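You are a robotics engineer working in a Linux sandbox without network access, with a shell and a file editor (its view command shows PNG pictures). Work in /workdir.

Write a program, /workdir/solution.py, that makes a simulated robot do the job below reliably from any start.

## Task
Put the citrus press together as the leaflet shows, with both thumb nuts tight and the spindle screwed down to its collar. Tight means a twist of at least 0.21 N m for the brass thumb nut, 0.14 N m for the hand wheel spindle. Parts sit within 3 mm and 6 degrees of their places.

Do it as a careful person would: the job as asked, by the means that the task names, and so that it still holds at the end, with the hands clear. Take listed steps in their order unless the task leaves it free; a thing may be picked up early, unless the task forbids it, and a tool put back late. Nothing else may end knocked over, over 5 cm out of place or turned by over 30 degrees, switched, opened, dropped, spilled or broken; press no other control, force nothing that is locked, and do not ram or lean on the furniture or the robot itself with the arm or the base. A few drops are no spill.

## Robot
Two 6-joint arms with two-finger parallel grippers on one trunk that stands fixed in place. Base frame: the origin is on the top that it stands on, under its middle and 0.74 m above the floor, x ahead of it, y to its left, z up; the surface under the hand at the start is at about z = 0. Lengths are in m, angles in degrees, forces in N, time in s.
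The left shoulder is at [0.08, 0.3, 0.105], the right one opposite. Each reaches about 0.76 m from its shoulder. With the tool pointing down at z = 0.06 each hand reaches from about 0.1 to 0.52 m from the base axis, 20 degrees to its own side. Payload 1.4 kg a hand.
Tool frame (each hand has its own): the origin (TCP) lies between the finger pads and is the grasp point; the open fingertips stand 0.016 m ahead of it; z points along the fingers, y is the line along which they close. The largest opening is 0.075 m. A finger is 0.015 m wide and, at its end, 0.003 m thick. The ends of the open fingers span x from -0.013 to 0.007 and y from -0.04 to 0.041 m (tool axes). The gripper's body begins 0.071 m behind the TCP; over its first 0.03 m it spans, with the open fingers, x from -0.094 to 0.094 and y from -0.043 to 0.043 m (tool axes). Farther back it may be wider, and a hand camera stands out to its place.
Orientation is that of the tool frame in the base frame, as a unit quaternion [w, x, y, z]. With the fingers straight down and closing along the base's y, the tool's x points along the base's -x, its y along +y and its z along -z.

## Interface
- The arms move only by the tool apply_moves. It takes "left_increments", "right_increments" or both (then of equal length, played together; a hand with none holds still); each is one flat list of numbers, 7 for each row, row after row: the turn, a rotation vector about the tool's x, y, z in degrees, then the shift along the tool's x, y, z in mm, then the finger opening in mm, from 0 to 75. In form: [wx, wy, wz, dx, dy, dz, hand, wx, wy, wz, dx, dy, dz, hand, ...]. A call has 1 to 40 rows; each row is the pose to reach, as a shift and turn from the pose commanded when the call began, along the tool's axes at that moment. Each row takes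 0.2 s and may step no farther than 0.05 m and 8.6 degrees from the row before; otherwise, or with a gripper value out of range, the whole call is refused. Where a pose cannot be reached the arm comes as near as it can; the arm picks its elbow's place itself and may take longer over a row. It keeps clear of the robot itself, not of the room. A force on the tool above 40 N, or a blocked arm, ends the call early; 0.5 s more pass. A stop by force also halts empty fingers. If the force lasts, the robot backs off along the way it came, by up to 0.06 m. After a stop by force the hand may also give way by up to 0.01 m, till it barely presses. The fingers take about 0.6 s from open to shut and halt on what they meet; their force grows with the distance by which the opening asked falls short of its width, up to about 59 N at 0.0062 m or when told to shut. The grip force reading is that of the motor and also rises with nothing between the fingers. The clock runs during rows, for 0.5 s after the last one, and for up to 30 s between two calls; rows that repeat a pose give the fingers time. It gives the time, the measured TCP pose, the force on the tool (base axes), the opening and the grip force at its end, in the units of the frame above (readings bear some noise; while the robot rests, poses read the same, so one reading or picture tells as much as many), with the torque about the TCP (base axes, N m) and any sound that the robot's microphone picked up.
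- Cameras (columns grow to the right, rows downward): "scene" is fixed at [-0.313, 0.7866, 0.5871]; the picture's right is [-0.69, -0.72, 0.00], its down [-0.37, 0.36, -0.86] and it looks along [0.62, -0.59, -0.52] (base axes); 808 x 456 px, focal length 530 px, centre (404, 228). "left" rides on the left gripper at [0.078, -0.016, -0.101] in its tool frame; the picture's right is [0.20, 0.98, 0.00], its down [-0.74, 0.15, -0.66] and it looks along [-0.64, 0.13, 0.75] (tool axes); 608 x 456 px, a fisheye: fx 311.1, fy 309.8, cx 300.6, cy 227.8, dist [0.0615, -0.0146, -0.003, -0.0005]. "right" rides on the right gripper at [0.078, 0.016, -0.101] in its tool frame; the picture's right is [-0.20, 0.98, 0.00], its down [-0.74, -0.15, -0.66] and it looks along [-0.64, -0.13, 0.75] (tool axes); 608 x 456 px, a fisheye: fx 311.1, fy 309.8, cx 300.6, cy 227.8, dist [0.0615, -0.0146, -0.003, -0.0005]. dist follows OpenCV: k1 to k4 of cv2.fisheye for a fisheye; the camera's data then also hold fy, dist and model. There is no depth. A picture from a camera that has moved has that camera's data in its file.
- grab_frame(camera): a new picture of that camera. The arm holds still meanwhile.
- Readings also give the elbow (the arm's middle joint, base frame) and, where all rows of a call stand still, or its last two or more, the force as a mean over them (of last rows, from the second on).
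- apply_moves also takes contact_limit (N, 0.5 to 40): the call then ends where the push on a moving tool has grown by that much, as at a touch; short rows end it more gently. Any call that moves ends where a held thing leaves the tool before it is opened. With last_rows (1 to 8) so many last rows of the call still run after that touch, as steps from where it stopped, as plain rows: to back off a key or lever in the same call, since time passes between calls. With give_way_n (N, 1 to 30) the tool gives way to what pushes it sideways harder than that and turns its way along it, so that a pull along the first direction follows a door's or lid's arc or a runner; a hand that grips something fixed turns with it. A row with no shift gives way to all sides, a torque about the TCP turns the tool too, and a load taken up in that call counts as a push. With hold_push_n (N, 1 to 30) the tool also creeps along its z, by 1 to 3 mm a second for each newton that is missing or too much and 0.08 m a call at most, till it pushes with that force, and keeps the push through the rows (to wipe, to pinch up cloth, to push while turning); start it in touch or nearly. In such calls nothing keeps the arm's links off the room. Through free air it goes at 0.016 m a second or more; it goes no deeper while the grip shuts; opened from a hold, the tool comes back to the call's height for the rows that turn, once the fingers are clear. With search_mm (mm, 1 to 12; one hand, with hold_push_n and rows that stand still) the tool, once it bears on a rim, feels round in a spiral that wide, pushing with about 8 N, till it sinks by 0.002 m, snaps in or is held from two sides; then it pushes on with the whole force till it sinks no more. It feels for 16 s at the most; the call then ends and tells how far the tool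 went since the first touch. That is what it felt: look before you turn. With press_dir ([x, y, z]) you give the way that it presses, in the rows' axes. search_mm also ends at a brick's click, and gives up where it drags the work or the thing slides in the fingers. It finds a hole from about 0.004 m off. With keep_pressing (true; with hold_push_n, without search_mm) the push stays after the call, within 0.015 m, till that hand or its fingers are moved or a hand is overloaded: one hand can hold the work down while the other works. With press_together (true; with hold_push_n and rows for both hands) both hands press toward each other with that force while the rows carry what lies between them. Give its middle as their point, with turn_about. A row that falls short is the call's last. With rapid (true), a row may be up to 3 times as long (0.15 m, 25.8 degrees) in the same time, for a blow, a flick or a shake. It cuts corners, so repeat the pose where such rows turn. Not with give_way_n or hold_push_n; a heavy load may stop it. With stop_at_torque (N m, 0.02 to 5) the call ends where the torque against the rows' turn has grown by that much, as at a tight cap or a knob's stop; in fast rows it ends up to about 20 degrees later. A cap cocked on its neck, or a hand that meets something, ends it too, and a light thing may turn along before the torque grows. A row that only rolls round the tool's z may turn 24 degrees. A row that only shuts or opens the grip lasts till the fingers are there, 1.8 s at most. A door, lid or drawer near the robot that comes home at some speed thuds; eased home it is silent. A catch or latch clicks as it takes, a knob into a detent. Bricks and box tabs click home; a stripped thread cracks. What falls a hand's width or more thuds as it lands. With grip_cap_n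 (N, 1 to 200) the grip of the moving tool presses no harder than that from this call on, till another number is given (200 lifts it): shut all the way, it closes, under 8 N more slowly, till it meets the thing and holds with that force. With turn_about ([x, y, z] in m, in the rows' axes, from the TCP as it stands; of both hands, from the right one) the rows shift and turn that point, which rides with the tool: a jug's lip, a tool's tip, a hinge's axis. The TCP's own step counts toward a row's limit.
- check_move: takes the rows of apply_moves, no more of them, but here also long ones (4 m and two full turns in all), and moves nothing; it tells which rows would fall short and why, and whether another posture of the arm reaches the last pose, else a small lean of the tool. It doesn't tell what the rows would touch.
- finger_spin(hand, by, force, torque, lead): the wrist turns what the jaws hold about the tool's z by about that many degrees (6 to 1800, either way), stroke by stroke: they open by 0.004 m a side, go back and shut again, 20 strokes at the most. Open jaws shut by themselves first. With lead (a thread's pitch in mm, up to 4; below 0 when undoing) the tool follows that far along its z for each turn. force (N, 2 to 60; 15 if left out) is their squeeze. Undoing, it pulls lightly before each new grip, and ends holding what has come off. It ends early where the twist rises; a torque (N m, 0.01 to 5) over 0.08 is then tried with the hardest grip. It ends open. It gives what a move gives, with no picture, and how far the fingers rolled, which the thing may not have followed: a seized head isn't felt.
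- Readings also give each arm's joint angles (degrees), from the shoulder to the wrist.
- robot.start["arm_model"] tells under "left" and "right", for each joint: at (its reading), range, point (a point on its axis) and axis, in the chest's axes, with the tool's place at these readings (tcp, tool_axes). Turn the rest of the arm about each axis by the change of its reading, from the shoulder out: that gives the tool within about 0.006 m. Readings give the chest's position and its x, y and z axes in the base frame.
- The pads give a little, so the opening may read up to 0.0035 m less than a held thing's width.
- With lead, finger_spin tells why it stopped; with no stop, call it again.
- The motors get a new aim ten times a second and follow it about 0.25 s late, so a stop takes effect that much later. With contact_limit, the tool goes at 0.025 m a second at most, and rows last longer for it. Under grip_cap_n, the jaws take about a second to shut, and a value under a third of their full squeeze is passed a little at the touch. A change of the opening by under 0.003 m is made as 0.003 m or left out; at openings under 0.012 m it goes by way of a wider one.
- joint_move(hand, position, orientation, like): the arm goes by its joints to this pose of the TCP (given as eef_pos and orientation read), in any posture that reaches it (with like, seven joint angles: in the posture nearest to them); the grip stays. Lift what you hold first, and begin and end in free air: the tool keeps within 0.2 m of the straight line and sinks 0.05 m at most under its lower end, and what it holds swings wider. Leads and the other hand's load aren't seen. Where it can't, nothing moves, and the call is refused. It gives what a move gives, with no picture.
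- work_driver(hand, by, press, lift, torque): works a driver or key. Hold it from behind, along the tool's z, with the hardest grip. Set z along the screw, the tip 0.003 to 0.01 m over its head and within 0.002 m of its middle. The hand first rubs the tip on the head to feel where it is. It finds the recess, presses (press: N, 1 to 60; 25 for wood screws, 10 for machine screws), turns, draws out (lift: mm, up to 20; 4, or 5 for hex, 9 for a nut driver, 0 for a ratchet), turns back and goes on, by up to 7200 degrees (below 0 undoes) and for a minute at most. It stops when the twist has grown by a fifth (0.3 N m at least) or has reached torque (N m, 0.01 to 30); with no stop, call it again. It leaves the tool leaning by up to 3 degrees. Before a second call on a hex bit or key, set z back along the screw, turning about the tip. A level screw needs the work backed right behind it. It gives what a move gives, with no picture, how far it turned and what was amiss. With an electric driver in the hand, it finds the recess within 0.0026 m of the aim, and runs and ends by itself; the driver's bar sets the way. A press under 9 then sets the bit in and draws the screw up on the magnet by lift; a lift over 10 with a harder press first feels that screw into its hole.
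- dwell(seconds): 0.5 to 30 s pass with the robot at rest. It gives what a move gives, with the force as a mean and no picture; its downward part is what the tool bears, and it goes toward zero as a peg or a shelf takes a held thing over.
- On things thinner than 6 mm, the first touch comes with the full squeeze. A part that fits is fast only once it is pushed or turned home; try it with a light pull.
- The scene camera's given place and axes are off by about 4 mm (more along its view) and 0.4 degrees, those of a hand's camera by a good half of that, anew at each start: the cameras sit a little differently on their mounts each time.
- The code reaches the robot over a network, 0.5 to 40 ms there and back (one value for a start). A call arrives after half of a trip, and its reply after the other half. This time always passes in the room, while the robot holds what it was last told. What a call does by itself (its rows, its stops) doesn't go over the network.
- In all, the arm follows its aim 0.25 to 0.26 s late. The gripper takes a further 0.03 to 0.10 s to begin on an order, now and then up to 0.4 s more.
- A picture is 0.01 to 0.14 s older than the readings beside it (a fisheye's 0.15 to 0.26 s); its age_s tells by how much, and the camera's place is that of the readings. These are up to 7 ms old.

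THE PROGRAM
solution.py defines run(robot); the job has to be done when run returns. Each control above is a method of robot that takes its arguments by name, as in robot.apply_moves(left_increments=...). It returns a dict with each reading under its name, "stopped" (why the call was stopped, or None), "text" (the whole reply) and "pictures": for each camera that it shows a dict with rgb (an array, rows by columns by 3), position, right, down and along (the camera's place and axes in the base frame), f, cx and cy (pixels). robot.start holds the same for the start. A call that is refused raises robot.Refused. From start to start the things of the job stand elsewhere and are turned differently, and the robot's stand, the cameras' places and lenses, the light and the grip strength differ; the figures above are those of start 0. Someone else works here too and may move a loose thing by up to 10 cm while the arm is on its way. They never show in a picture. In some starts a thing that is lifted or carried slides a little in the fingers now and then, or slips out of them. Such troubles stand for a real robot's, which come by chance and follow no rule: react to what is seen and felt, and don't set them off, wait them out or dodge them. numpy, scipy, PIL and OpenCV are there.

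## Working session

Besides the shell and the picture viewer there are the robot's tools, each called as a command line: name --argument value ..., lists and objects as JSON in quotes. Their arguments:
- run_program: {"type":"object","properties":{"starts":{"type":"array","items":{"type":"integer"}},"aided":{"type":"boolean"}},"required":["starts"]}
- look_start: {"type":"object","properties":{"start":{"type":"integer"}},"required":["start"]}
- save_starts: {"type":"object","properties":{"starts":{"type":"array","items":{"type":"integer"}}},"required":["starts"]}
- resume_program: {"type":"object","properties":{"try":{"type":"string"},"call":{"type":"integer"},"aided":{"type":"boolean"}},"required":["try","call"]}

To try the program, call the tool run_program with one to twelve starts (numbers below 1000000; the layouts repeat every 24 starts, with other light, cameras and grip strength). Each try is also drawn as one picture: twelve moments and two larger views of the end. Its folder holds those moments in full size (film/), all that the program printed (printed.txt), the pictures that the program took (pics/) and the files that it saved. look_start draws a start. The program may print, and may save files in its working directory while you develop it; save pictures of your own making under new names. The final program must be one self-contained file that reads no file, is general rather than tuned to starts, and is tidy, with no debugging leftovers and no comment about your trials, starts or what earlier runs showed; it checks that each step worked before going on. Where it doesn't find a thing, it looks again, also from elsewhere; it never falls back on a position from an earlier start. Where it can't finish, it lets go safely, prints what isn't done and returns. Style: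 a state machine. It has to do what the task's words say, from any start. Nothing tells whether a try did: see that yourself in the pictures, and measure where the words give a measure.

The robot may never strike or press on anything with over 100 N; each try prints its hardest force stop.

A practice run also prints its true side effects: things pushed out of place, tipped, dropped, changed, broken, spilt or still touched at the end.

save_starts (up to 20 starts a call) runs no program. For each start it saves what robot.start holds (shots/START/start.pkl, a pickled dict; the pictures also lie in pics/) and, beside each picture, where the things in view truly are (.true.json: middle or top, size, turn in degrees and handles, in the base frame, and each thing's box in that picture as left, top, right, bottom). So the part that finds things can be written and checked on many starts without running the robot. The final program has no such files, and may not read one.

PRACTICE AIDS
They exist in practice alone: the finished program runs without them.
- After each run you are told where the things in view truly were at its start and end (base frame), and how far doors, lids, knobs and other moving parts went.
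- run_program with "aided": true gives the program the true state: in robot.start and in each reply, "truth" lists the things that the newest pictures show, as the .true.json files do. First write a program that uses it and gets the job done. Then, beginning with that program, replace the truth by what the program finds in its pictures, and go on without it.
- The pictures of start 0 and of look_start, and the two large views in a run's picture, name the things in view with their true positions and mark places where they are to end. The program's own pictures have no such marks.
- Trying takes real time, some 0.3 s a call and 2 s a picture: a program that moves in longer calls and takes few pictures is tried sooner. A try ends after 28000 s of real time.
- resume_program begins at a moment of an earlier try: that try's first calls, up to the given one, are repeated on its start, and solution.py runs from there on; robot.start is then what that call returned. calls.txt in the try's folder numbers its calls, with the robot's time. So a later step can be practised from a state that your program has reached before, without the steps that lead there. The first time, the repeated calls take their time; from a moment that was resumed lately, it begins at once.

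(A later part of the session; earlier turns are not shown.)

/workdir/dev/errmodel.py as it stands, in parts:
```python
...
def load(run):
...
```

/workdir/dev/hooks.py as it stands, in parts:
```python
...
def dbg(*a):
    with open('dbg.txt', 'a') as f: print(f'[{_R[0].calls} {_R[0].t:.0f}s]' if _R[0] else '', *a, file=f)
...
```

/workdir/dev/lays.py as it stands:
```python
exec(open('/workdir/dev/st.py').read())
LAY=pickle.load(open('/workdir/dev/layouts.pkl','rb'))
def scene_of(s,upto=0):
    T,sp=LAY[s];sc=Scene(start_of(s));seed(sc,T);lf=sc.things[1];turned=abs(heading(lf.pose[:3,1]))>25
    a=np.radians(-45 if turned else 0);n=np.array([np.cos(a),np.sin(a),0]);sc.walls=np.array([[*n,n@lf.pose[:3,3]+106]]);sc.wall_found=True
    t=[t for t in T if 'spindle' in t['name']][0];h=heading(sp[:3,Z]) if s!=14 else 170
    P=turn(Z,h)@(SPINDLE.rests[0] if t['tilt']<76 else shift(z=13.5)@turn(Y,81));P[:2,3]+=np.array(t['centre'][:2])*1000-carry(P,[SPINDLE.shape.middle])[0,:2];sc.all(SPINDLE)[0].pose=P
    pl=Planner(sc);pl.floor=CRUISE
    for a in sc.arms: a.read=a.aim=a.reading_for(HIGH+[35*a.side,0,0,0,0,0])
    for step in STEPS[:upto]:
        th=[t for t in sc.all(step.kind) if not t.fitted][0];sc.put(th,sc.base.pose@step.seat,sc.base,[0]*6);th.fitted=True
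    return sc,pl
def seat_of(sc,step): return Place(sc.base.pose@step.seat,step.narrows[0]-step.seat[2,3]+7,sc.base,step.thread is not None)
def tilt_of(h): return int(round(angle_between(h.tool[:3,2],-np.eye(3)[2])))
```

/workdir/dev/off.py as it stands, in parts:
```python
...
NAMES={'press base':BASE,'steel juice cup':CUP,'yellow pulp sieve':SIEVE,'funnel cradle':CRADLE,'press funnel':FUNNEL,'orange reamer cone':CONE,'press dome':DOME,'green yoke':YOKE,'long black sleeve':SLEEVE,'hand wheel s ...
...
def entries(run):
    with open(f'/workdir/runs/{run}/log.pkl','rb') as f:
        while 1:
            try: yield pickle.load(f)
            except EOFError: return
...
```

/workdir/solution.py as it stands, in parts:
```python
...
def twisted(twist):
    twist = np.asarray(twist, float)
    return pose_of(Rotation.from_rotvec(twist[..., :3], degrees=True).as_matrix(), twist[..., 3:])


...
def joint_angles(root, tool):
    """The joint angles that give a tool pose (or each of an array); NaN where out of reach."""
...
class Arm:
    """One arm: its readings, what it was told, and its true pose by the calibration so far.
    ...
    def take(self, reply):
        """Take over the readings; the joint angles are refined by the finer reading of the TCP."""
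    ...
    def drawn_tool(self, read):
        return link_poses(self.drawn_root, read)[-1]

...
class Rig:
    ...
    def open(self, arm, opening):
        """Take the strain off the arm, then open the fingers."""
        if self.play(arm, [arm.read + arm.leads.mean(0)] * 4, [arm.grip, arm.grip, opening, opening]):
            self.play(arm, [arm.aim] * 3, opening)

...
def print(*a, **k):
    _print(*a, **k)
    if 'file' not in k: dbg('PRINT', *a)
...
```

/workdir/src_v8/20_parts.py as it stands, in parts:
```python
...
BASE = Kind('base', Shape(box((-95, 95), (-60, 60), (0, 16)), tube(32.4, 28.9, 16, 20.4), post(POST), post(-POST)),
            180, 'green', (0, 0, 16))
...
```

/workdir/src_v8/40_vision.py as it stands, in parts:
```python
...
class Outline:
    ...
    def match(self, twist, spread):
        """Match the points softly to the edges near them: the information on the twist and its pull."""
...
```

```bash
cd /workdir; cat dev/hz.py dev/st.py dev/off.py | head -90; cat > dev/jq.py <<'E'
"""jq.py RUN c0 c1: joint readings and commanded joints (dead reckoned) per call"""
import sys; sys.path.insert(0,'/workdir'); sys.path.insert(0,'/workdir/dev')
import pickle,numpy as np
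import solution as S
np.set_printoptions(precision=2,suppress=True,linewidth=220)
run,c0,c1=sys.argv[1],int(sys.argv[2]),int(sys.argv[3])
with open(f'/workdir/runs/{run}/log.pkl','rb') as f:
    while 1:
        try: e=pickle.load(f)
        except EOFError: break
        if e[0]=='start':
            arms={n:S.Arm(n,e[1],0) for n in ('left','right')}; cmd={n:a.drawn_tool(a.read) for n,a in arms.items()}
        if e[0]=='call' and e[2]=='apply_moves':
            k,r=e[3],e[4]
            n='left' if 'left_increments' in k else 'right';R=np.reshape(k[n+'_increments'],(-1,7));a=arms[n]
            a.take(r)
            cmd[n]=a.drawn_tool(a.read) if r['stopped'] else cmd[n]@S.twisted(R[-1,:6])
            if c0<=e[1]<=c1:
                aim=S.joint_angles(a.drawn_root,cmd[n])
                print(e[1],n[0],len(R),'read',a.read,'aim-read',aim-a.read,'pos',a.drawn_tool(a.read)[:3,3].round(1),'cmd',cmd[n][:3,3].round(1))
E
python3 dev/jq.py 018_start27 589 602;python3 dev/jq.py 018_start27 665 672
```

```text
"""hz.py RUN c0 c1: tool pose against the errand's part after each call, with the calibration of the following state"""
exec(open('/workdir/dev/st.py').read())
run,c0,c1=sys.argv[1],int(sys.argv[2]),int(sys.argv[3])
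E=[e for e in entries(run) if e[0]=='start' or c0-30<=e[1]<=c1]
st=E[0][1];job=None
for e in E[1:]:
    if e[0]=='state':
        job=_loads(zlib.decompress(e[3]));job.scene.fixtures=Scene(st).fixtures;job.steps=STEPS[len(STEPS)-len(job.steps):]
        er=job.errand
        if e[1]>=c0 and er and er.arm:
            a=er.arm;want=er.thing.world() if er.arm.load else shift(z=job.height())@job.seat().world
            print(e[1],e[2],a.name,'h %.1f'%job.height(),'tool-want',(a.tool()-want@er.turned@er.hold.tool)[:3,3].round(1),'aim-read',(a.aim-a.read).round(2),'leads',a.leads.mean(0).round(2),'sd',np.sqrt(np.diag(job.scene.doubt(er.thing,(0,0,10),a))).round(2),'q',a.q.round(), 'tool z %.1f'%a.tool()[2,3],'base z %.1f'%job.scene.base.world()[2,3])
"""helpers: job snapshot at a state"""
exec(open('/workdir/dev/off.py').read())
def job_at(run,call,name=None):
    out=None
    for e in entries(run):
        if e[0]=='start': st=e[1]
        if e[0]=='state' and e[1]<=call and (name is None or e[2]==name): out=e
    job=_loads(zlib.decompress(out[3]));job.scene.fixtures=Scene(st).fixtures
    job.steps=STEPS[len(STEPS)-len(job.steps):]
    print('at',out[1],out[2]);return job
def dbg(*a): print(*a)
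def layout(sc):
    for t in sc.known(): w=t.world();print('  %-10s'%t.name,w[:3,3].round(),'yaw %.0f'%heading(w[:3,X] if w[2,2]>.7 else w[:3,Z]),'in' if t.holder else '')
    print('  wall',sc.walls if sc.wall_found else None,'feet',[a.foot[:3,3].round() for a in sc.arms])
"""offline helpers: load the src library and replay recorded pictures"""
import pickle,glob,sys,time,numpy as np,cv2
sys.path.insert(0,'/workdir/dev')
for f in sorted(glob.glob('/workdir/src/*.py')): exec(compile(open(f).read(),f,'exec'))
np.set_printoptions(precision=2,linewidth=220,suppress=True)
NAMES={'press base':BASE,'steel juice cup':CUP,'yellow pulp sieve':SIEVE,'funnel cradle':CRADLE,'press funnel':FUNNEL,'orange reamer cone':CONE,'press dome':DOME,'green yoke':YOKE,'long black sleeve':SLEEVE,'hand wheel spindle':SPINDLE,'brass thumb nut':NUT,'beech peg board':BOARD,'leaflet':LEAFLET}
def true_pose(t):
    k=NAMES[t['name']];c=np.array(t['centre'])*1000
    return shift(*c)@turn(Z,t['yaw'])@turn(Y,t['tilt'])@shift(z=-t['size'][2]*500)
def old_views(run,scene):
    import lib0
    L=pickle.load(open(f'/workdir/runs/{run}/log.pkl','rb'));V=[];arms={a.name:a for a in scene.arms}
    for e in L:
        if e[0]=='move':
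            for a in scene.arms: a.take(e[4])
            arms[e[1]].aim=lib0.ik(e[1],e[2],e[3])
        if e[0]=='pic':
            p=dict(e[3]);p['rgb']=cv2.imdecode(p['png'],1)[:,:,::-1].copy();v=View(p,arms[e[1]],scene.other(arms[e[1]]));v.truth=e[5];v.tag=e[2];V.append(v)
    return V
def start_of(s): return pickle.load(open(f'/workdir/shots/{s}/start.pkl','rb'))
def overlay(scene,v,k=2,things=None,flip=True):
    im=cv2.resize((255*(v.rgb[:,:,::-1]/255.)**.75).astype(np.uint8),None,fx=k,fy=k,interpolation=cv2.INTER_CUBIC)
    for t in things or scene.known():
        w=t.world();P,_=scene.visible_edges(v,t,w)
        for u in v.lens.pixels(carry(inverse(v.camera())@w,P)):
            u=((u+.5)*k).astype(int);im[u[1]-(k>2):u[1]+1,u[0]-(k>2):u[0]+1]=(0,0,255) if t.kind.colour not in('orange',) else (255,0,0)
    return cv2.rotate(im,cv2.ROTATE_180) if flip else im
def grid(ims,n,path='/tmp/a.png'):
    h=max(i.shape[0] for i in ims);w=max(i.shape[1] for i in ims)
    ims=[cv2.copyMakeBorder(i,0,h-i.shape[0],0,w-i.shape[1],cv2.BORDER_CONSTANT) for i in ims]
    while len(ims)%n: ims.append(np.zeros_like(ims[0]))
    cv2.imwrite(path,np.vstack([np.hstack(ims[i:i+n]) for i in range(0,len(ims),n)]))
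def seed(scene,T,noise=0):
    used=set()
    for t in T:
        if t['name'] not in NAMES: continue
        th=[x for x in scene.all(NAMES[t['name']]) if x not in used][0];used.add(th)
        th.true=true_pose(t);scene.put(th,shift(*RANDOM.normal(size=2)*noise)@th.true,None,[.02,.02,3*bool(th.kind.period),3+noise,3+noise,.1] if th.kind is not SPINDLE else [2,2,3,3,3,1])
import zlib,io
_hk=open('/workdir/dev/hooks.py').read()
exec(_hk[:_hk.index('class _Robot')].replace("_G = globals()","_G = globals()\nclass _Robot: pass"))
def entries(run):
    with open(f'/workdir/runs/{run}/log.pkl','rb') as f:
        while 1:
            try: yield pickle.load(f)
            except EOFError: return
def snap(e,start):
    sc,v=_loads(zlib.decompress(e[2]));sc.fixtures=Scene(start).fixtures;v.rgb=cv2.imdecode(v.rgb,1);v.truth=e[3];return sc,v
def views_of(run):
    """fresh scene + all views of a run, bound to it"""
    V=[]
    for e in entries(run):
        if e[0]=='start': st=e[1];sc=Scene(st)
        if e[0]=='view':
            _,v=snap(e,st);v.arm=sc.arms[v.arm.side<0];v.lens=v.arm.lens;v.arm_balls=getattr(v,'arm_balls',None) or v.other_arm;V.append(v)
    T={(t['name'],tuple(t['centre'])):t for t in st.get('truth',[])+[t for v in V for t in v.truth or []]}
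    return sc,V,list(T.values()),st
def why(sc,arm,q,opening,ignore=(),load=()):
    c,r=arm.balls(q,opening,load);c=c[0];n0=len(load);out=[((c[:,2]-r)[30+n0:-4].min(),'floor',(c[:,2]-r)[30+n0:-4].argmin()+30+n0)]
    for n,(sh,p) in [('fix',f) for f in sc.fixtures]+[(t.name,(t.kind.shape,t.world())) for t in sc.known() if t not in ignore]:
        g=sh.gap(carry(inverse(p),c));g=np.where(g<45,g-r,99)[:-4 if n=='fix' else None];out.append((g.min(),n,g.argmin()))
    g=(sc.walls[:,3]-c@sc.walls[:,:3].T).min(1)-r;g=np.minimum(g,6+14*g/SILL);out.append((g.min(),'wall',g.argmin()))
    out.append((2*arm.body_gap(q)[0]-15,'body',0))
    return [(round(g),n,int(i)-n0,c[i].round().astype(int).tolist()) for g,n,i in sorted(out)[:2]]
589 l 11 read [-74.83  27.23  62.48  71.35  81.97 -72.28] aim-read [ 0.07 -1.34  1.83 -3.57  0.22  1.92] pos [322.6 -61.8 265.5] cmd [323.5 -61.9 268.6]
590 l 3 read [-74.64  27.11  62.17  70.87  82.31 -72.11] aim-read [-0.11 -1.4   2.29 -3.35 -0.03  1.92] pos [324.4 -61.6 269. ] cmd [323.6 -61.6 269.5]
591 l 3 read [-74.81  26.95  62.29  71.71  82.01 -73.3 ] aim-read [ 0.02 -1.42  2.35 -4.41  0.22  3.28] pos [322.6 -61.1 268.3] cmd [323.2 -61.4 269.9]
592 l 3 read [-74.81  27.04  61.8   72.03  82.41 -73.39] aim-read [ 0.06 -1.65  3.02 -4.93 -0.1   3.55] pos [323.  -60.8 270.9] cmd [323.5 -60.9 270.3]
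593 l 3 read [-74.74  27.13  61.91  72.09  82.18 -73.1 ] aim-read [ 0.02 -1.91  3.08 -5.19  0.05  3.44] pos [323.2 -60.5 269.1] cmd [323.5 -60.4 270.5]
594 l 3 read [-74.6   27.02  62.62  70.81  82.19 -72.3 ] aim-read [-0.11 -1.98  2.55 -4.09  0.05  2.81] pos [324.4 -61.  267.2] cmd [323.5 -59.9 271. ]
595 l 23 read [-32.13  13.97  88.02  25.42 -80.51  35.39] aim-read [-0.01 -0.2   0.15  0.3  -0.33  1.05] pos [326.1 -55.9 263.7] cmd [324.8 -55.5 264.3]
596 l 23 read [-74.64  26.14  63.59  68.97  82.18 -71.81] aim-read [-0.03 -1.31  2.07 -2.79  0.11  2.47] pos [324.2 -61.4 269.6] cmd [323.7 -59.6 270.5]
597 l 3 read [-74.66  26.96  64.54  69.15  82.31 -71.58] aim-read [-0.04 -1.95  1.19 -3.15  0.02  2.42] pos [324.3 -61.7 259.5] cmd [323.8 -60.3 269.1]
598 l 6 read [-74.57  25.87  64.68  67.07  82.29 -69.88] aim-read [-0.14 -1.02  0.88 -1.23  0.02  0.9 ] pos [325.  -61.6 267.6] cmd [323.7 -60.4 271.2]
599 l 23 read [-32.4   13.43  88.62  23.61 -79.79  35.1 ] aim-read [ 0.25  0.55 -0.5   1.63 -1.    1.5 ] pos [326.6 -57.8 265.3] cmd [326.3 -56.4 263.7]
600 l 23 read [-74.88  27.16  63.8   69.22  82.21 -71.69] aim-read [ 0.17 -2.18  1.9  -3.44  0.08  2.51] pos [323.2 -64.3 261.4] cmd [323.8 -60.9 269.6]
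601 l 6 read [-74.75  26.78  63.54  69.84  82.41 -72.09] aim-read [ 0.12 -1.98  2.28 -4.24 -0.09  3.09] pos [323.7 -61.7 265.5] cmd [324.2 -60.1 270.4]
602 l 24 read [-32.04  13.01  89.68  22.98 -79.78  34.91] aim-read [ 0.    0.24 -1.36  1.15 -1.89  2.05] pos [327.2 -55.1 262.9] cmd [324.8 -55.4 270.6]
665 l 24 read [-32.13  12.99  91.52  21.02 -79.52  34.59] aim-read [ 0.07  0.33 -1.43  1.45 -2.02  2.06] pos [327.2 -55.6 254.7] cmd [325.  -55.5 262. ]
666 l 23 read [-74.84  26.7   64.6   68.5   82.39 -72.7 ] aim-read [ 0.19 -1.94  3.34 -3.86 -0.03  3.22] pos [323.6 -64.  261.7] cmd [324.  -59.7 260.9]
667 l 3 read [-74.59  26.07  67.41  66.22  82.21 -70.39] aim-read [-0.01 -1.43  0.71 -1.58  0.11  1.09] pos [324.5 -60.9 253.1] cmd [324.  -58.8 260.7]
668 l 6 read [-74.8   26.41  65.26  69.67  82.51 -72.71] aim-read [ 0.14 -1.63  2.68 -4.84 -0.16  3.23] pos [322.8 -59.4 260.1] cmd [323.8 -59.4 260.6]
669 l 3 read [-74.75  26.46  65.7   69.32  82.3  -72.69] aim-read [ 0.13 -1.68  2.42 -4.67 -0.06  3.39] pos [323.  -59.7 257.3] cmd [323.9 -59.4 259.6]
670 l 3 read [-74.78  26.43  65.1   69.58  82.3  -72.71] aim-read [ 0.16 -1.65  3.06 -4.94 -0.06  3.46] pos [322.9 -60.  260.2] cmd [324.  -59.3 259.4]
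671 l 3 read [-74.69  26.45  67.3   67.32  82.22 -71.29] aim-read [ 0.07 -1.68  0.99 -2.68  0.02  2.05] pos [323.7 -60.6 250.4] cmd [323.9 -59.  258.8]
672 l 24 read [-30.57  13.76  90.49  22.81 -73.91  37.3 ] aim-read [-1.47 -0.43 -0.02 -0.55 -7.75 -0.59] pos [352.9 -50.1 243.6] cmd [324.6 -55.3 260.2]
```

```bash
cd /workdir; cat > dev/slips.py <<'E'
"""slips.py RUNS: each slip-out, and the part's true pose in the following pictures"""
exec(open('/workdir/dev/off.py').read())
import re
for run in sys.argv[1:]:
    run=run.split('/')[-1]
    try: L=open(f'/workdir/runs/{run}/dbg.txt').read().split('\n')
    except: continue
    part=None;ev=[]
    for l in L:
        m=re.match(r'\[(\d+) \d+s\] reach (\w+) (\w+) tilt (\d+)',l)
        if m: part=m.group(2);info=m.group(3,4)
        m=re.match(r'\[(\d+) \d+s\] PRINT (\w+): .*(left the tool|not in the hand)',l)
        if m and m.group(2) not in('tighten','finish'): ev.append((int(m.group(1)),m.group(2),part,info))
    if not ev: continue
    E=[(e[0],e[1],e[3] if e[0]=='view' else e[4] if e[0]=='call' else None) for e in entries(run) if e[0] in('view','call')]
    for c,state,part,info in ev:
        pos=[np.array(r[info[0]+'_eef_pos'])*1000 for k,n,r in E if k=='call' and n==c][0]
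        bef=[t for k,n,T in E if k=='view' and n<c for t in T or [] if part in NAMES.get(t['name'],BASE).name][-1]
        aft=[t for k,n,T in E if k=='view' and c<n<c+14 for t in T or [] if part in NAMES.get(t['name'],BASE).name]
        f=lambda t:(np.round(np.array(t['centre'])*1000).astype(int).tolist(),t['yaw'],t['tilt'])
        print(run,c,state,part,info,'tool',pos.round(),'before',f(bef),'after',sorted({str(f(t)) for t in aft})[:3])
E
python3 dev/slips.py runs/01[0-8]_* 2>&1 | cut -c1-260
```

```text
Traceback (most recent call last):
  File "/workdir/dev/slips.py", line 17, in <module>
    pos=[np.array(r[info[0]+'_eef_pos'])*1000 for k,n,r in E if k=='call' and n==c][0]
                  ~^^^^^^^^^^^^^^^^^^^^
KeyError: 'left_eef_pos'
```

```bash
cd /workdir; cat src/40_vision.py
```

```text
# ---------------------------------------------------------------------------------------------
# Pictures
# ---------------------------------------------------------------------------------------------
# Each colour as a range of brightness, redness and blueness (logarithms, against the table's).
COLOURS = {
    'green': ((-1.4, 0.3), (-1.2, -0.13), (-0.32, 0.08)),
    'yellow': ((-0.5, 0.9), (0.06, 0.32), (-4, -0.55)),
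    'brass': ((-1.0, 0.9), (0.1, 0.38), (-4, -0.4)),
    'orange': ((-1.0, 0.9), (0.36, 1.5), (-4, -0.18)),
    'beech': ((-0.6, 1.0), (0.1, 0.34), (-0.45, -0.09)),
    'black': ((-4, -0.33), (-0.1, 0.22), (-0.22, 0.15)),
    'steel': ((-1.2, 1.5), (-0.1, 0.14), (-0.14, 0.2)),
}


def sample(image, pixels):
    pixels = pixels.astype(np.float32)
    return cv2.remap(image, pixels[..., 0], pixels[..., 1], cv2.INTER_LINEAR)


class View:
    """A hand camera's picture, with the state of both arms; or, without one, a view that is being planned."""

    def __init__(self, arm, other, rgb=None, q=None):
        self.arm, self.lens, self.opening, self.rgb = arm, arm.lens, arm.opening, rgb
        self.read, self.lag = (arm.read, arm.aim - arm.read) if q is None else (arm.reading_for(q), 0.0)
        self.other_hand = hand_shapes(other.tool(), other.opening)
        centres, radii = other.balls(other.q, other.opening)
        own_centres, _ = arm.balls(arm.q if q is None else q, arm.opening)
        bulk, links = slice(2 * len(FINGER_BALLS), None), slice(-sum(map(len, LINK_BALLS.values())), None)
        self.arm_balls = np.vstack([centres[0, bulk], own_centres[0, links]]), np.r_[radii[bulk], radii[links]]

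    def camera(self):
        return self.arm.tool(self.read + self.arm.joint_error(self.read, self.lag)) @ self.arm.mount

    def screened(self, points):
        """Whether the robot itself is in the way of points given in the base frame."""
        camera = self.camera()
        eye, hidden = camera[:3, 3], behind_balls(camera[:3, 3], points, *self.arm_balls)
        for shape, pose in hand_shapes(camera @ inverse(self.arm.mount), self.opening) + self.other_hand:
            hidden |= shape.hides(carry(inverse(pose), [eye])[0], carry(inverse(pose), points))
        return hidden

    @lru_cache(5)
    def slopes(self):
        """The colour gradients along the columns and the rows, and the square of their noise."""
        image = cv2.GaussianBlur(np.sqrt(self.rgb.astype(np.float32) * 255), (0, 0), 0.8)
        across, down = cv2.Sobel(image, -1, 1, 0) / 8, cv2.Sobel(image, -1, 0, 1) / 8
        return across, down, 3 * np.median((across[::4, ::4] ** 2 + down[::4, ::4] ** 2).sum(-1)) + 2

    @lru_cache(12)
    def grain(self, blur):
        """For each pixel the cosine and sine of twice the edge normal's angle, scaled by its clarity."""
        if blur:
            return cv2.GaussianBlur(self.grain(0), (0, 0), blur)
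        across, down, noise = self.slopes()
        uu, vv, uv = (np.einsum('ijk,ijk->ij', a, b) for a, b in ((across, across), (down, down), (across, down)))
        return np.dstack([uu - vv, 2 * uv]) / (uu + vv + 3 * np.float32(noise))[..., None]

    def colours(self, table):
        """For each pixel a bit for each of the COLOURS that it has, given some pixels of the table."""
        red, green, blue = cv2.split(np.log(cv2.GaussianBlur(self.rgb.astype(np.float32), (0, 0), 1) + 4))
        tones = np.dstack([green, red - green, blue - green])
        tones -= np.median(tones[table[:, 1].astype(int), table[:, 0].astype(int)], 0)
        return sum(cv2.inRange(tones, *np.array(ranges).T) & 1 << bit for bit, ranges in enumerate(COLOURS.values()))


def behind_balls(eye, points, centres, radii):
    ray, centres = points - eye, centres - eye
    nearest = np.clip(unit(ray) @ centres.T, 0, length(ray)[:, None])
    return (length(centres) ** 2 - 2 * nearest * (unit(ray) @ centres.T) + nearest ** 2 < radii ** 2).any(1)


def sight_worth(lens, camera, points):
    """How much a camera, or each of an array, can tell of points on the table: the nearer and steeper the more."""
    ray = camera[..., None, :3, 3] - points
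    steepness = unit(ray)[..., Z]
    shown = lens.covers(lens.pixels(carry(inverse(camera), points))) & (steepness > 0.55)
    return shown * (steepness * 300 / np.maximum(length(ray), 300)) ** 2


class Outline:
    """Edge points of a thing in a picture, and how they move with a twist of the thing."""

    def __init__(self, view, relative, points, directions):
        self.view = view
        self.pixels = view.lens.pixels(carry(relative, points))
        moves = np.stack([view.lens.pixels(carry(relative, points + 0.01 * axis)) - self.pixels for axis in np.eye(3)], -1) * 100
        self.slopes = np.concatenate([np.radians(np.cross(points[:, None], moves)), moves], -1)
        tangents = unit(np.einsum('nij,nj->ni', moves, directions))
        self.normals = np.c_[-tangents[:, 1], tangents[:, 0]]
        self.normal_slopes = np.einsum('ni,nij->nj', self.normals, self.slopes)

    def doubt(self, covariance):
        """By how many pixels the points may be off, given the covariance of the twist."""
        return np.sqrt(np.einsum('nij,jk,nik->n', self.slopes, covariance, self.slopes).mean())

    def search(self, covariance):
        """The likely twist that best lays the outline on the picture's edges, by an annealed random search."""
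        some = RANDOM.permutation(len(self.pixels))[:150]
        root = np.linalg.cholesky(covariance + 1e-9 * np.eye(6))
        _, sizes, axes = np.linalg.svd(self.normal_slopes[some] @ root / np.sqrt(len(some)), full_matrices=False)
        root = root @ axes.T  # its columns move the outline by `sizes` pixels
        moves, (nx, ny) = self.slopes[some] @ root, self.normals[some].T
        doubled = np.c_[nx * nx - ny * ny, 2 * nx * ny]
        reach, scale, best = 1.3 * sizes[0], 1.3, np.zeros((1, 6))
        count = int(np.clip(150 * sizes[0], 300, 2000))
        while reach > 0.4:
            trials = np.vstack([best, best[RANDOM.integers(len(best), size=count)] + scale * RANDOM.normal(size=(count, 6))])
            blur = 3 if reach > 5 else 1.5 if reach > 2 else 0.5
            grain = sample(self.view.grain(blur), self.pixels[some] + np.moveaxis(moves @ trials.T, 2, 0))
            score = (grain * doubled).sum(2).mean(1) - 0.002 * (trials ** 2).sum(1)
            best = trials[np.argsort(-score)[:count // 40]]
            reach *= 0.65
            scale = np.minimum(reach / (sizes + 1e-9), 0.9)
        return root @ best[0]

    def find_edges(self, reach):
        """Look along each normal for edges that run the right way: their offsets and their clarity."""
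        across, down, noise = self.view.slopes()
        offsets = np.arange(-reach, reach + 0.1, 0.5)
        pixels = self.pixels[:, None] + offsets[:, None] * self.normals[:, None]
        across, down = sample(across, pixels), sample(down, pixels)
        nx, ny = self.normals.T[:, :, None, None]
        normal, askew = length(across * nx + down * ny), length(down * nx - across * ny)[:, 1:-1]
        before, here, after = normal[:, :-2], normal[:, 1:-1], normal[:, 2:]
        peak = (here > before) & (here >= after)
        self.offsets = offsets[1:-1] + peak * 0.25 * (before - after) / np.minimum(before - 2 * here + after, -1e-6)
        self.clarity = peak * here ** 2 / (here ** 2 + 3 * askew ** 2 + 2 * noise)

    def match(self, twist, spread):
        """Match the points softly to the edges near them: the information on the twist and its pull."""
        likelihood = self.clarity * np.exp(-0.5 * ((self.offsets - (self.normal_slopes @ twist)[:, None]) / spread) ** 2)
        total = likelihood.sum(1)
        weight = total / (total + 0.15) * np.minimum(self.clarity.max(1) + 0.1, 1) / max(spread, 0.7) ** 2
        offset = (likelihood * self.offsets).sum(1) / (total + 1e-12)
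        self.agreement = likelihood.max(1)
        return self.normal_slopes.T * weight @ self.normal_slopes, self.normal_slopes.T @ (weight * offset)


class Overhead:
    """The evidence of several views, laid on a grid over the table at a number of heights."""

    CELL, COARSE, LEVEL, LEVELS = 3.0, 4, 6.0, 11

    def __init__(self, scene, views, low=(-220, -760), high=(900, 780)):
        self.low = np.array(low, float)
        columns, rows = np.ceil((np.array(high) - low) / self.CELL / self.COARSE).astype(int)
        self.size = (columns * self.COARSE, rows * self.COARSE)
        xy = np.stack(np.meshgrid(np.arange(columns), np.arange(rows)), -1)
        xy = self.low + self.CELL * (xy * self.COARSE + (self.COARSE - 1) / 2)
        self.views, self.layers = [], []
        self.grain = np.zeros((self.LEVELS, *self.size[::-1]), np.complex64)
        self.weight = np.full(self.size[::-1], 1e-3, np.float32)
        for view in views:
            camera = view.camera()
            points = np.stack([np.dstack([xy, np.full((rows, columns), z * self.LEVEL)]) for z in range(self.LEVELS)])
            pixels = view.lens.pixels(carry(inverse(camera), points)).astype(np.float32)
            worth = sight_worth(view.lens, camera, points[2])
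            shown = view.lens.covers(pixels[0]) & view.lens.covers(pixels[-1]) & (worth > 0)
            shown[shown] = ~scene.hidden(view, points[2][shown], scene.tall_things()) & ~view.screened(points[-2][shown])
            if not shown.any():
                continue
            weight = self.fine(shown * worth)
            place = pixels[2, ..., 0] + 1j * pixels[2, ..., 1]
            spin = np.exp(2j * np.angle(np.gradient(place, axis=1) + 1j * np.gradient(place, axis=0)))
            spin = weight * (self.fine(spin.real) + 1j * self.fine(spin.imag))
            for level in range(self.LEVELS):
                self.grain[level] += spin * sample(view.grain(1.5), self.fine(pixels[level])).view(np.complex64)[..., 0].conj()
            self.weight += weight
            self.views.append(view)
            self.layers.append((view.colours(pixels[0][shown]), pixels, weight.astype(np.float16)))
        self.grain /= self.weight + 0.05

    def fine(self, coarse):
        return cv2.resize(coarse.astype(np.float32), self.size)

    def colour(self, name, height):
        level = int(np.clip(round(height / self.LEVEL), 0, self.LEVELS - 1))
        bit = list(COLOURS).index(name)
        share = sum(weight * sample(np.float32(colours >> bit & 1), self.fine(pixels[level]))
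                    for colours, pixels, weight in self.layers)
        return share / (self.weight + 0.05)

    def straightest(self, frame):
        """Turn a frame by up to 16 degrees, so that its x axis runs along the long edges before and behind it."""
        rows, columns = np.nonzero(np.abs(self.grain[0]) > 0.05)
        xy, grain = self.low + self.CELL * np.c_[columns, rows] - frame[:2, 3], self.grain[0, rows, columns]
        frames, scores = frame @ turn(Z, np.arange(-16, 16.1, 0.5)), []
        for trial in frames:
            along_it = -(grain * np.exp(-2j * np.radians(heading(trial[:3, X])))).real
            lines, edges = np.histogram(xy @ trial[:2, Y], np.arange(-900, 300, 4), weights=along_it)
            lines = np.convolve(lines, [1, 2, 1], 'same')
            scores.append(lines[edges[1:] < -300].max() + lines[edges[1:] > 100].max())
        return frames[np.argmax(scores)]

    def candidates(self, kind, rest, free, count=4):
        """Poses at which the kind may lie in that way, with their scores, the best first."""
        patch = carry(rest, [kind.patch])[0]
        rest = shift(-patch[0], -patch[1]) @ rest
        points, directions = kind.shape.outline(carry(inverse(rest), [(0, 0, 1000)])[0], max(3, kind.shape.size / 12))
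        points, directions = carry(rest, points), directions @ rest[:3, :3].T
        keep = np.flatnonzero((points[:, 2] < self.LEVELS * self.LEVEL - 3) & (np.abs(directions[:, 2]) < 0.9))
        keep = RANDOM.permutation(keep)[:140]
        levels = np.round(points[keep, 2] / self.LEVEL).astype(int).clip(0)
        places, normals = points[keep, :2] @ [1, 1j], -np.exp(-2j * np.radians(heading(directions[keep])))
        share = cv2.blur(self.colour(kind.colour, patch[2]), (7, 7))
        if kind.colour == 'steel':  # the table is as grey as steel, but has no edges
            share = (cv2.blur(share, (13, 13)) - 0.35) * (cv2.blur(np.abs(self.grain[3]), (25, 25)) > 0.025)
        rows, columns = np.nonzero(share > 0.2)
        xy = self.low + self.CELL * np.c_[columns, rows]
        keep = free(xy)
        rows, columns, xy = rows[keep], columns[keep], xy[keep]
        period = kind.period if rest[2, 2] ** 2 > 0.99 else 360
        yaws = np.arange(0, max(period, 1), np.clip(350 / kind.shape.size, 2, 8))
        scores = np.zeros((len(yaws), len(xy)), np.float32)
        margin = int(np.abs(places).max() / self.CELL) + 2
        grain = np.pad(self.grain, ((0, 0), (margin, margin), (margin, margin)))
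        cells = (rows + margin) * grain.shape[2] + columns + margin
        for score, spin in zip(scores, np.exp(1j * np.radians(yaws))):
            moved = np.round(places * spin / self.CELL)
            for offset, normal in zip((levels * grain.shape[1] + moved.imag) * grain.shape[2] + moved.real, normals / spin ** 2):
                score += (grain.take(cells + int(offset)) * np.complex64(normal)).real
        best = scores.max(0) / len(places) * np.minimum(share[rows, columns] / 0.5, 1)
        found = []
        while len(found) < count and len(xy) and best.max() > 0.05:
            cell = best.argmax()
            found.append((best[cell], shift(*xy[cell]) @ turn(Z, yaws[scores[:, cell].argmax()]) @ rest))
            best[length(xy - xy[cell]) < max(15, kind.shape.size / 4)] = 0
        return found
```

```bash
cd /workdir; sed -i "s/if k=='call' and n==c\]\[0\]/if k=='call' and n<=c and 'left_eef_pos' in r][-1]/" dev/slips.py; python3 dev/slips.py runs/01[0-8]_* 2>&1 | cut -c1-280; cat src/10_geometry.py | sed -n 75,230p
```

```text
015_start4 340 line_up yoke ('left', '44') tool [277. -55. 142.] before ([278, -112, 87], 83.0, 21) after ['([231, -83, 7], 39.0, 0)', '([271, -121, 96], 81.0, 21)']
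015_start9 177 give_up cradle ('left', '44') tool [310. 212. 191.] before ([350, 84, 152], 47.0, 0) after []
017_start16 521 grasp spindle ('right', '76') tool [ 427. -176.   71.] before ([398, -168, 21], 171.0, 81) after ['([393, -167, 21], 122.0, 81)']
017_start18 98 grasp cup ('left', '20') tool [505. 202.  94.] before ([510, 209, 25], 90.0, 0) after ['([507, 211, 25], 94.0, 0)']
018_start25 190 grasp dome ('right', '10') tool [ 279. -279.  110.] before ([280, -277, 29], 61.0, 0) after ['([279, -256, 29], 48.0, 0)']
018_start26 65 grasp cup ('right', '40') tool [192. 233. 119.] before ([187, 243, 25], -99.0, 0) after ['([250, 289, 27], -54.0, 86)']
018_start30 295 grasp yoke ('left', '44') tool [123.  74.  96.] before ([122, 72, 7], -71.0, 0) after ['([121, 76, 7], -77.0, 0)']
018_start41 64 grasp cup ('left', '40') tool [448. 480. 116.] before ([449, 483, 25], -4.0, 0) after ['([414, 493, 25], -1.0, 0)']

def along(start, end, spacing):
    """Points spread over a straight edge, with its direction at each."""
    count = max(1, int(round(length(end - start) / spacing)))
    points = start + ((np.arange(count) + 0.5) / count)[:, None] * (end - start)
    return points, np.tile(unit(end - start), (count, 1))


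SKIN = 0.8  # a surface this near before a point does not hide it


class Lathe:
    """A solid of revolution, from its closed (radius, height) profile, running anticlockwise.

    The corners listed in `smooth` show an edge only where they are part of the silhouette.
    """

    def __init__(self, profile, x=0.0, smooth=()):
        self.profile = np.array(profile, float)
        self.at = np.array([x, 0.0, 0.0])
        self.smooth = smooth
        self.low = self.profile[:, 1].min()
        self.radius, self.high = self.profile.max(0)
        inside = np.zeros((int(2 * (self.high - self.low)) + 201, int(2 * self.radius) + 101), np.uint8)
        cv2.fillPoly(inside, [np.round(2 * (self.profile + [0, 50 - self.low])).astype(np.int32)], 1)
        self.gaps = (distance_transform_edt(1 - inside) - distance_transform_edt(inside)) / 2

    def corners(self):
        return self.at + [(x, y, z) for x in (-self.radius, self.radius)
                          for y in (-self.radius, self.radius) for z in (self.low, self.high)]

    def gap(self, points):
        """Distance of the points from the solid (true up to 50 mm, below zero inside)."""
        row = np.clip(2 * (points[:, 2] - self.low) + 100.5, 0, self.gaps.shape[0] - 1)
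        column = np.minimum(2 * np.hypot(points[:, 0] - self.at[0], points[:, 1]) + 0.5, self.gaps.shape[1] - 1)
        return self.gaps[row.astype(int), column.astype(int)]

    def outline(self, eye, spacing):
        """Points and directions along the rims, and along the flanks as seen from the eye."""
        pieces, eye = [], eye - self.at
        for index, (radius, height) in enumerate(self.profile):
            if radius > 0:
                count = 4 * max(2, int(round(np.pi * radius / spacing / 2)))
                angle = (np.arange(count) + 0.5) * 2 * np.pi / count
                if index in self.smooth:
                    dr, dz = np.diff(self.profile[index - 1:index + 2], axis=0).T
                    facing = np.outer(eye[0] * np.cos(angle) + eye[1] * np.sin(angle) - radius, dz) - (eye[2] - height) * dr
                    angle = angle[facing.prod(1) < 0]
                cos, sin = np.cos(angle), np.sin(angle)
                pieces.append((np.c_[radius * cos, radius * sin, 0 * sin + height], np.c_[-sin, cos, 0 * sin]))
        for (r0, z0), (r1, z1) in zip(self.profile, self.profile[1:]):
            if z1 - z0 < 1.5 or r0 + r1 == 0:
                continue
            grazing = (r0 + (r1 - r0) * (eye[2] - z0) / (z1 - z0)) / max(np.hypot(eye[0], eye[1]), 1e-6)
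            if abs(grazing) < 1:
                for angle in np.arctan2(eye[1], eye[0]) + np.arccos(grazing) * np.array([1, -1]):
                    cos, sin = np.cos(angle), np.sin(angle)
                    pieces.append(along(np.array([r0 * cos, r0 * sin, z0]), np.array([r1 * cos, r1 * sin, z1]), spacing))
        points, directions = map(np.vstack, zip(*pieces))
        return points + self.at, directions

    def hides(self, eye, points):
        """Whether the solid lies between the eye and each point."""
        ray, eye = points - eye, eye - self.at
        reach = length(ray)[:, None]
        dx, dy, dz = (ray / reach).T[:, :, None]
        (r0, z0), (r1, z1) = self.profile.T, np.roll(self.profile, -1, 0).T
        flat = z0 == z1
        slope = (r1 - r0) / np.where(flat, 1, z1 - z0)
        radius = r0 + slope * (eye[2] - z0)
        a = dx * dx + dy * dy - (slope * dz) ** 2
        b = eye[0] * dx + eye[1] * dy - radius * slope * dz
        root = b * b - a * (eye[0] ** 2 + eye[1] ** 2 - radius ** 2)
        with np.errstate(divide='ignore', invalid='ignore'):
            run = (z0 - eye[2]) / dz
            hit = flat & (run > 0) & (run < reach - SKIN)
            across = np.hypot(eye[0] + run * dx, eye[1] + run * dy)
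            hit &= (across - r0) * (across - r1) < 0
            for sign in (1, -1):
                run = (sign * np.sqrt(root) - b) / a
                height = eye[2] + run * dz
                hit |= ~flat & (run > 0) & (run < reach - SKIN) & ((height - z0) * (height - z1) < 0)
        return hit.any(1)


class Block:
    """A convex solid with flat faces, from its corners."""

    def __init__(self, corners):
        self.points = np.array(corners, float)
        self.faces = np.unique(ConvexHull(self.points).equations.round(6), axis=0)
        touching = np.abs(self.points @ self.faces[:, :3].T + self.faces[:, 3]) < 1e-2
        self.edges = np.argwhere(np.triu(touching.astype(int) @ touching.T >= 2, 1))

    def corners(self):
        return self.points

    def gap(self, points):
        return (points @ self.faces[:, :3].T + self.faces[:, 3]).max(1)

    def outline(self, eye, spacing):
        return tuple(map(np.vstack, zip(*[along(*self.points[edge], spacing) for edge in self.edges])))

    def hides(self, eye, points):
        ray = points - eye
        reach = length(ray)
        closing = (ray / reach[:, None]) @ self.faces[:, :3].T
        run = -(self.faces[:, :3] @ eye + self.faces[:, 3]) / np.where(closing == 0, 1e-12, closing)
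        enter = np.where(closing < 0, run, 0).max(1)
        return enter < np.minimum(np.where(closing < 0, np.inf, run).min(1), reach) - SKIN


def box(x, y, z):
    return Block([(i, j, k) for i in x for j in y for k in z])


def tube(outer, inner, low, high, x=0.0):
    return Lathe([(inner, low), (outer, low), (outer, high), (inner, high)], x)


def eye_ring(outer, inner, high, x=0.0):
    """A tube whose hole is chamfered at both ends."""
    return Lathe([(inner + 1.2, 0), (outer, 0), (outer, high), (inner + 1.2, high), (inner, high - 1.2), (inner, 1.2)], x)


class Shape:
    """A rigid thing made of solids."""

    def __init__(self, *solids):
        self.solids = solids
        corners = np.vstack([solid.corners() for solid in solids])
        self.low, self.high = corners.min(0), corners.max(0)
        self.middle = (self.low + self.high) / 2
        self.size = length(self.high - self.low) / 2

    def gap(self, points):
        return np.min([solid.gap(points) for solid in self.solids], 0)

    def hides(self, eye, points):
        ray = unit(points - eye)
        passing = np.flatnonzero(length(np.cross(ray, self.middle - eye)) < self.size)
        hidden = np.zeros(len(points), bool)
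        if len(passing):
            hidden[passing] = np.any([solid.hides(eye, points[passing]) for solid in self.solids], 0)
        return hidden

    def edges(self, eye, spacing):
        return tuple(map(np.vstack, zip(*[solid.outline(eye, spacing) for solid in self.solids])))

    def outline(self, eye, spacing):
        """The edge points that the thing itself does not hide, with their directions."""
        points, directions = self.edges(eye, spacing)
        shown = ~self.hides(eye, points)
        return points[shown], directions[shown]
```

```bash
cd /workdir; grep -v "    see" runs/018_start29/dbg.txt | cut -c1-200 | sed -n 1,200p | grep -A14 -E "sits rise" | tail -30; echo; grep -v "    see" runs/018_start30/dbg.txt | awk '/reach yoke/{f=1} f' | cut -c1-200 | head -70; cat dev/feas.py
```

```text
[80 197s] reach sieve left tilt 30 w 59  cpu 31
[90 224s] grasp cpu 33
[91 225s]   gripped sieve 56.9 of 59
[92 228s] deliver cpu 33
[93 228s]   in hand True [ 0.   0.2 -0.   0.2 -0.   0.1]
[95 234s] line_up cpu 34
[96 234s]   in hand True [-0.   0.2 -0.   0.2 -0.1 -0.1]
[96 234s]   miss 1.95 sd [0.23 0.33 0.23]
[97 236s] lower cpu 34
[98 238s]   sink 9.0 radius 0 -> 9.02 [ 0.31 -0.06]
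[99 240s]   sink 4 radius 0 -> 4.23 [-0.2  -1.39]
[100 240s]   in hand True [-0.1  0.2  0.   0.3 -0.1 -0.2]
[103 243s]   hover [0.02 0.82 1.46]
--
[106 247s]   sits rise 0.3 aside 0.2 tilt 0.1 [([486, 36, 67], 85.0, 0)]
[106 247s]   sits rise 0.3 aside 0.2 tilt 0.1 [([486, 36, 67], 85.0, 0)]
[106 247s] choose cpu 34
[106 247s] PRINT Looking again for the cradle.
[106 247s] search cpu 37
[112 265s] choose cpu 40
[112 265s] PRINT Looking again for the cradle.
[112 265s] search cpu 42
[118 276s] choose cpu 44
[118 276s] PRINT Looking again for the cradle.
[118 276s] search cpu 47
[124 293s] choose cpu 50
[124 293s] PRINT Looking again for the cradle.
[124 293s] search cpu 53
[130 308s] choose cpu 55
[130 308s] PRINT Looking again for the cradle.

[247 511s] reach yoke left tilt 44 w 34  cpu 58
[253 529s] grasp cpu 58
[254 530s]   gripped yoke 33.1 of 34
[255 534s] deliver cpu 59
[256 534s]   in hand True [-1.6 -0.1 -1.7 -1.1  0.1  1. ]
[258 540s] line_up cpu 59
[260 547s]   in hand True [-5.7 -0.5 -6.6  0.8 -0.4  1.4]
[261 547s]   miss 12.92 sd [0.27 0.3  0.27]
[261 547s] PRINT line_up: the left arm cannot reach there
[261 547s] recover cpu 60
[262 555s] retreat cpu 60
[263 556s] deliver cpu 60
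[264 556s]   in hand True [-5.7 -0.7 -6.5  0.9 -0.3  1.5]
[264 556s] PRINT deliver: the left hand finds no way there for the yoke
[264 556s] recover cpu 61
[264 556s] retreat cpu 61
[264 556s] deliver cpu 61
[265 556s]   in hand True [-5.7 -0.8 -6.4  0.9 -0.3  1.5]
[265 556s] PRINT deliver: the left hand finds no way there for the yoke
[265 556s] recover cpu 62
[265 556s] retreat cpu 62
[265 556s] set_aside cpu 62
[265 556s] deliver cpu 63
[266 556s]   in hand True [-5.7 -0.8 -6.4  0.9 -0.3  1.5]
[267 562s] set_down cpu 63
[268 566s] release cpu 63
[270 570s] choose cpu 64
[270 570s] reach yoke left tilt 44 w 34  cpu 64
[278 584s] grasp cpu 64
[279 586s]   gripped yoke 33.1 of 34
[280 589s] deliver cpu 64
[281 589s]   in hand True [ 3.3 -1.   2.4 -1.   0.2  0.9]
[281 589s] PRINT deliver: the left hand finds no way there for the yoke
[281 589s] recover cpu 64
[281 589s] retreat cpu 64
[281 589s] deliver cpu 64
[282 589s]   in hand True [ 3.3 -1.   2.4 -1.   0.2  0.9]
[282 589s] PRINT deliver: the left hand finds no way there for the yoke
[282 589s] recover cpu 65
[282 589s] retreat cpu 65
[282 589s] deliver cpu 65
[283 589s]   in hand True [ 3.3 -1.1  2.4 -1.   0.2  1. ]
[283 589s] PRINT deliver: the left hand finds no way there for the yoke
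[283 589s] recover cpu 65
[283 589s] retreat cpu 65
[283 589s] set_aside cpu 65
[283 589s] deliver cpu 65
[284 589s]   in hand True [ 3.4 -1.1  2.4 -1.   0.2  1. ]
[285 595s] set_down cpu 66
[286 599s] release cpu 66
[288 602s] choose cpu 66
[288 602s] reach yoke left tilt 44 w 34  cpu 66
[293 609s] grasp cpu 66
[294 610s]   gripped yoke 33.1 of 34
[295 613s] PRINT grasp: the left arm was stopped (stopped in row 10 (left hand): the held thing left the tool; the commanded pose is now the measured one)
[295 613s] recover cpu 66
[297 617s] PRINT Looking again for the yoke.
[297 617s] search cpu 66
[303 629s] choose cpu 68
[303 629s] finish cpu 68
[304 634s] PRINT Not done: yoke, nut, nut, spindle
exec(open('/workdir/dev/lays.py').read())
for s in map(int,sys.argv[1:]):
    sc,pl=scene_of(s);out=[];t0=time.time()
    for a in sc.arms: a.read=a.aim=a.reading_for(a.aside)
    out.append('aside %s'%[int(pl.clearance(a,a.aside,OPEN,floor=100)[0]) for a in sc.arms])
    for step in STEPS:
        c=[t for t in sc.all(step.kind) if not t.fitted];goal=seat_of(sc,step)
        rs=[(pl.transfer(th,Place(th.world()),goal),th) for th in c];r,th=max(rs,key=lambda x:x[0][0] if x[0] else 0)
        if r and r[0]>22: out.append('%s:%s%d/%.0f'%(th.name[:3],r[1].name[0],tilt_of(r[2]),r[0]))
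        else:
            sp=pl.stopover(th,Place(th.world()),goal);out.append(th.name[:4].upper()+('[%.0f]'%r[0] if r else '')+(':relay/%.0f/z%.0f'%(sp[0],sp[1].world[2,3]) if sp is not None else ':NORELAY'))
        if step.thread:
            b=pl.best_swing(th,goal);out.append('(%s%d %d)'%(b[0].name[0],tilt_of(b[1]),b[3].max()) if b else '(NOSWING)')
        sc.put(th,goal.world,sc.base,[0]*6);th.fitted=True
    print(s,round(time.time()-t0)," ".join(o for i,o in enumerate(out) if i in(0,9) or i>9 or not o[0].islower()),flush=True)
```

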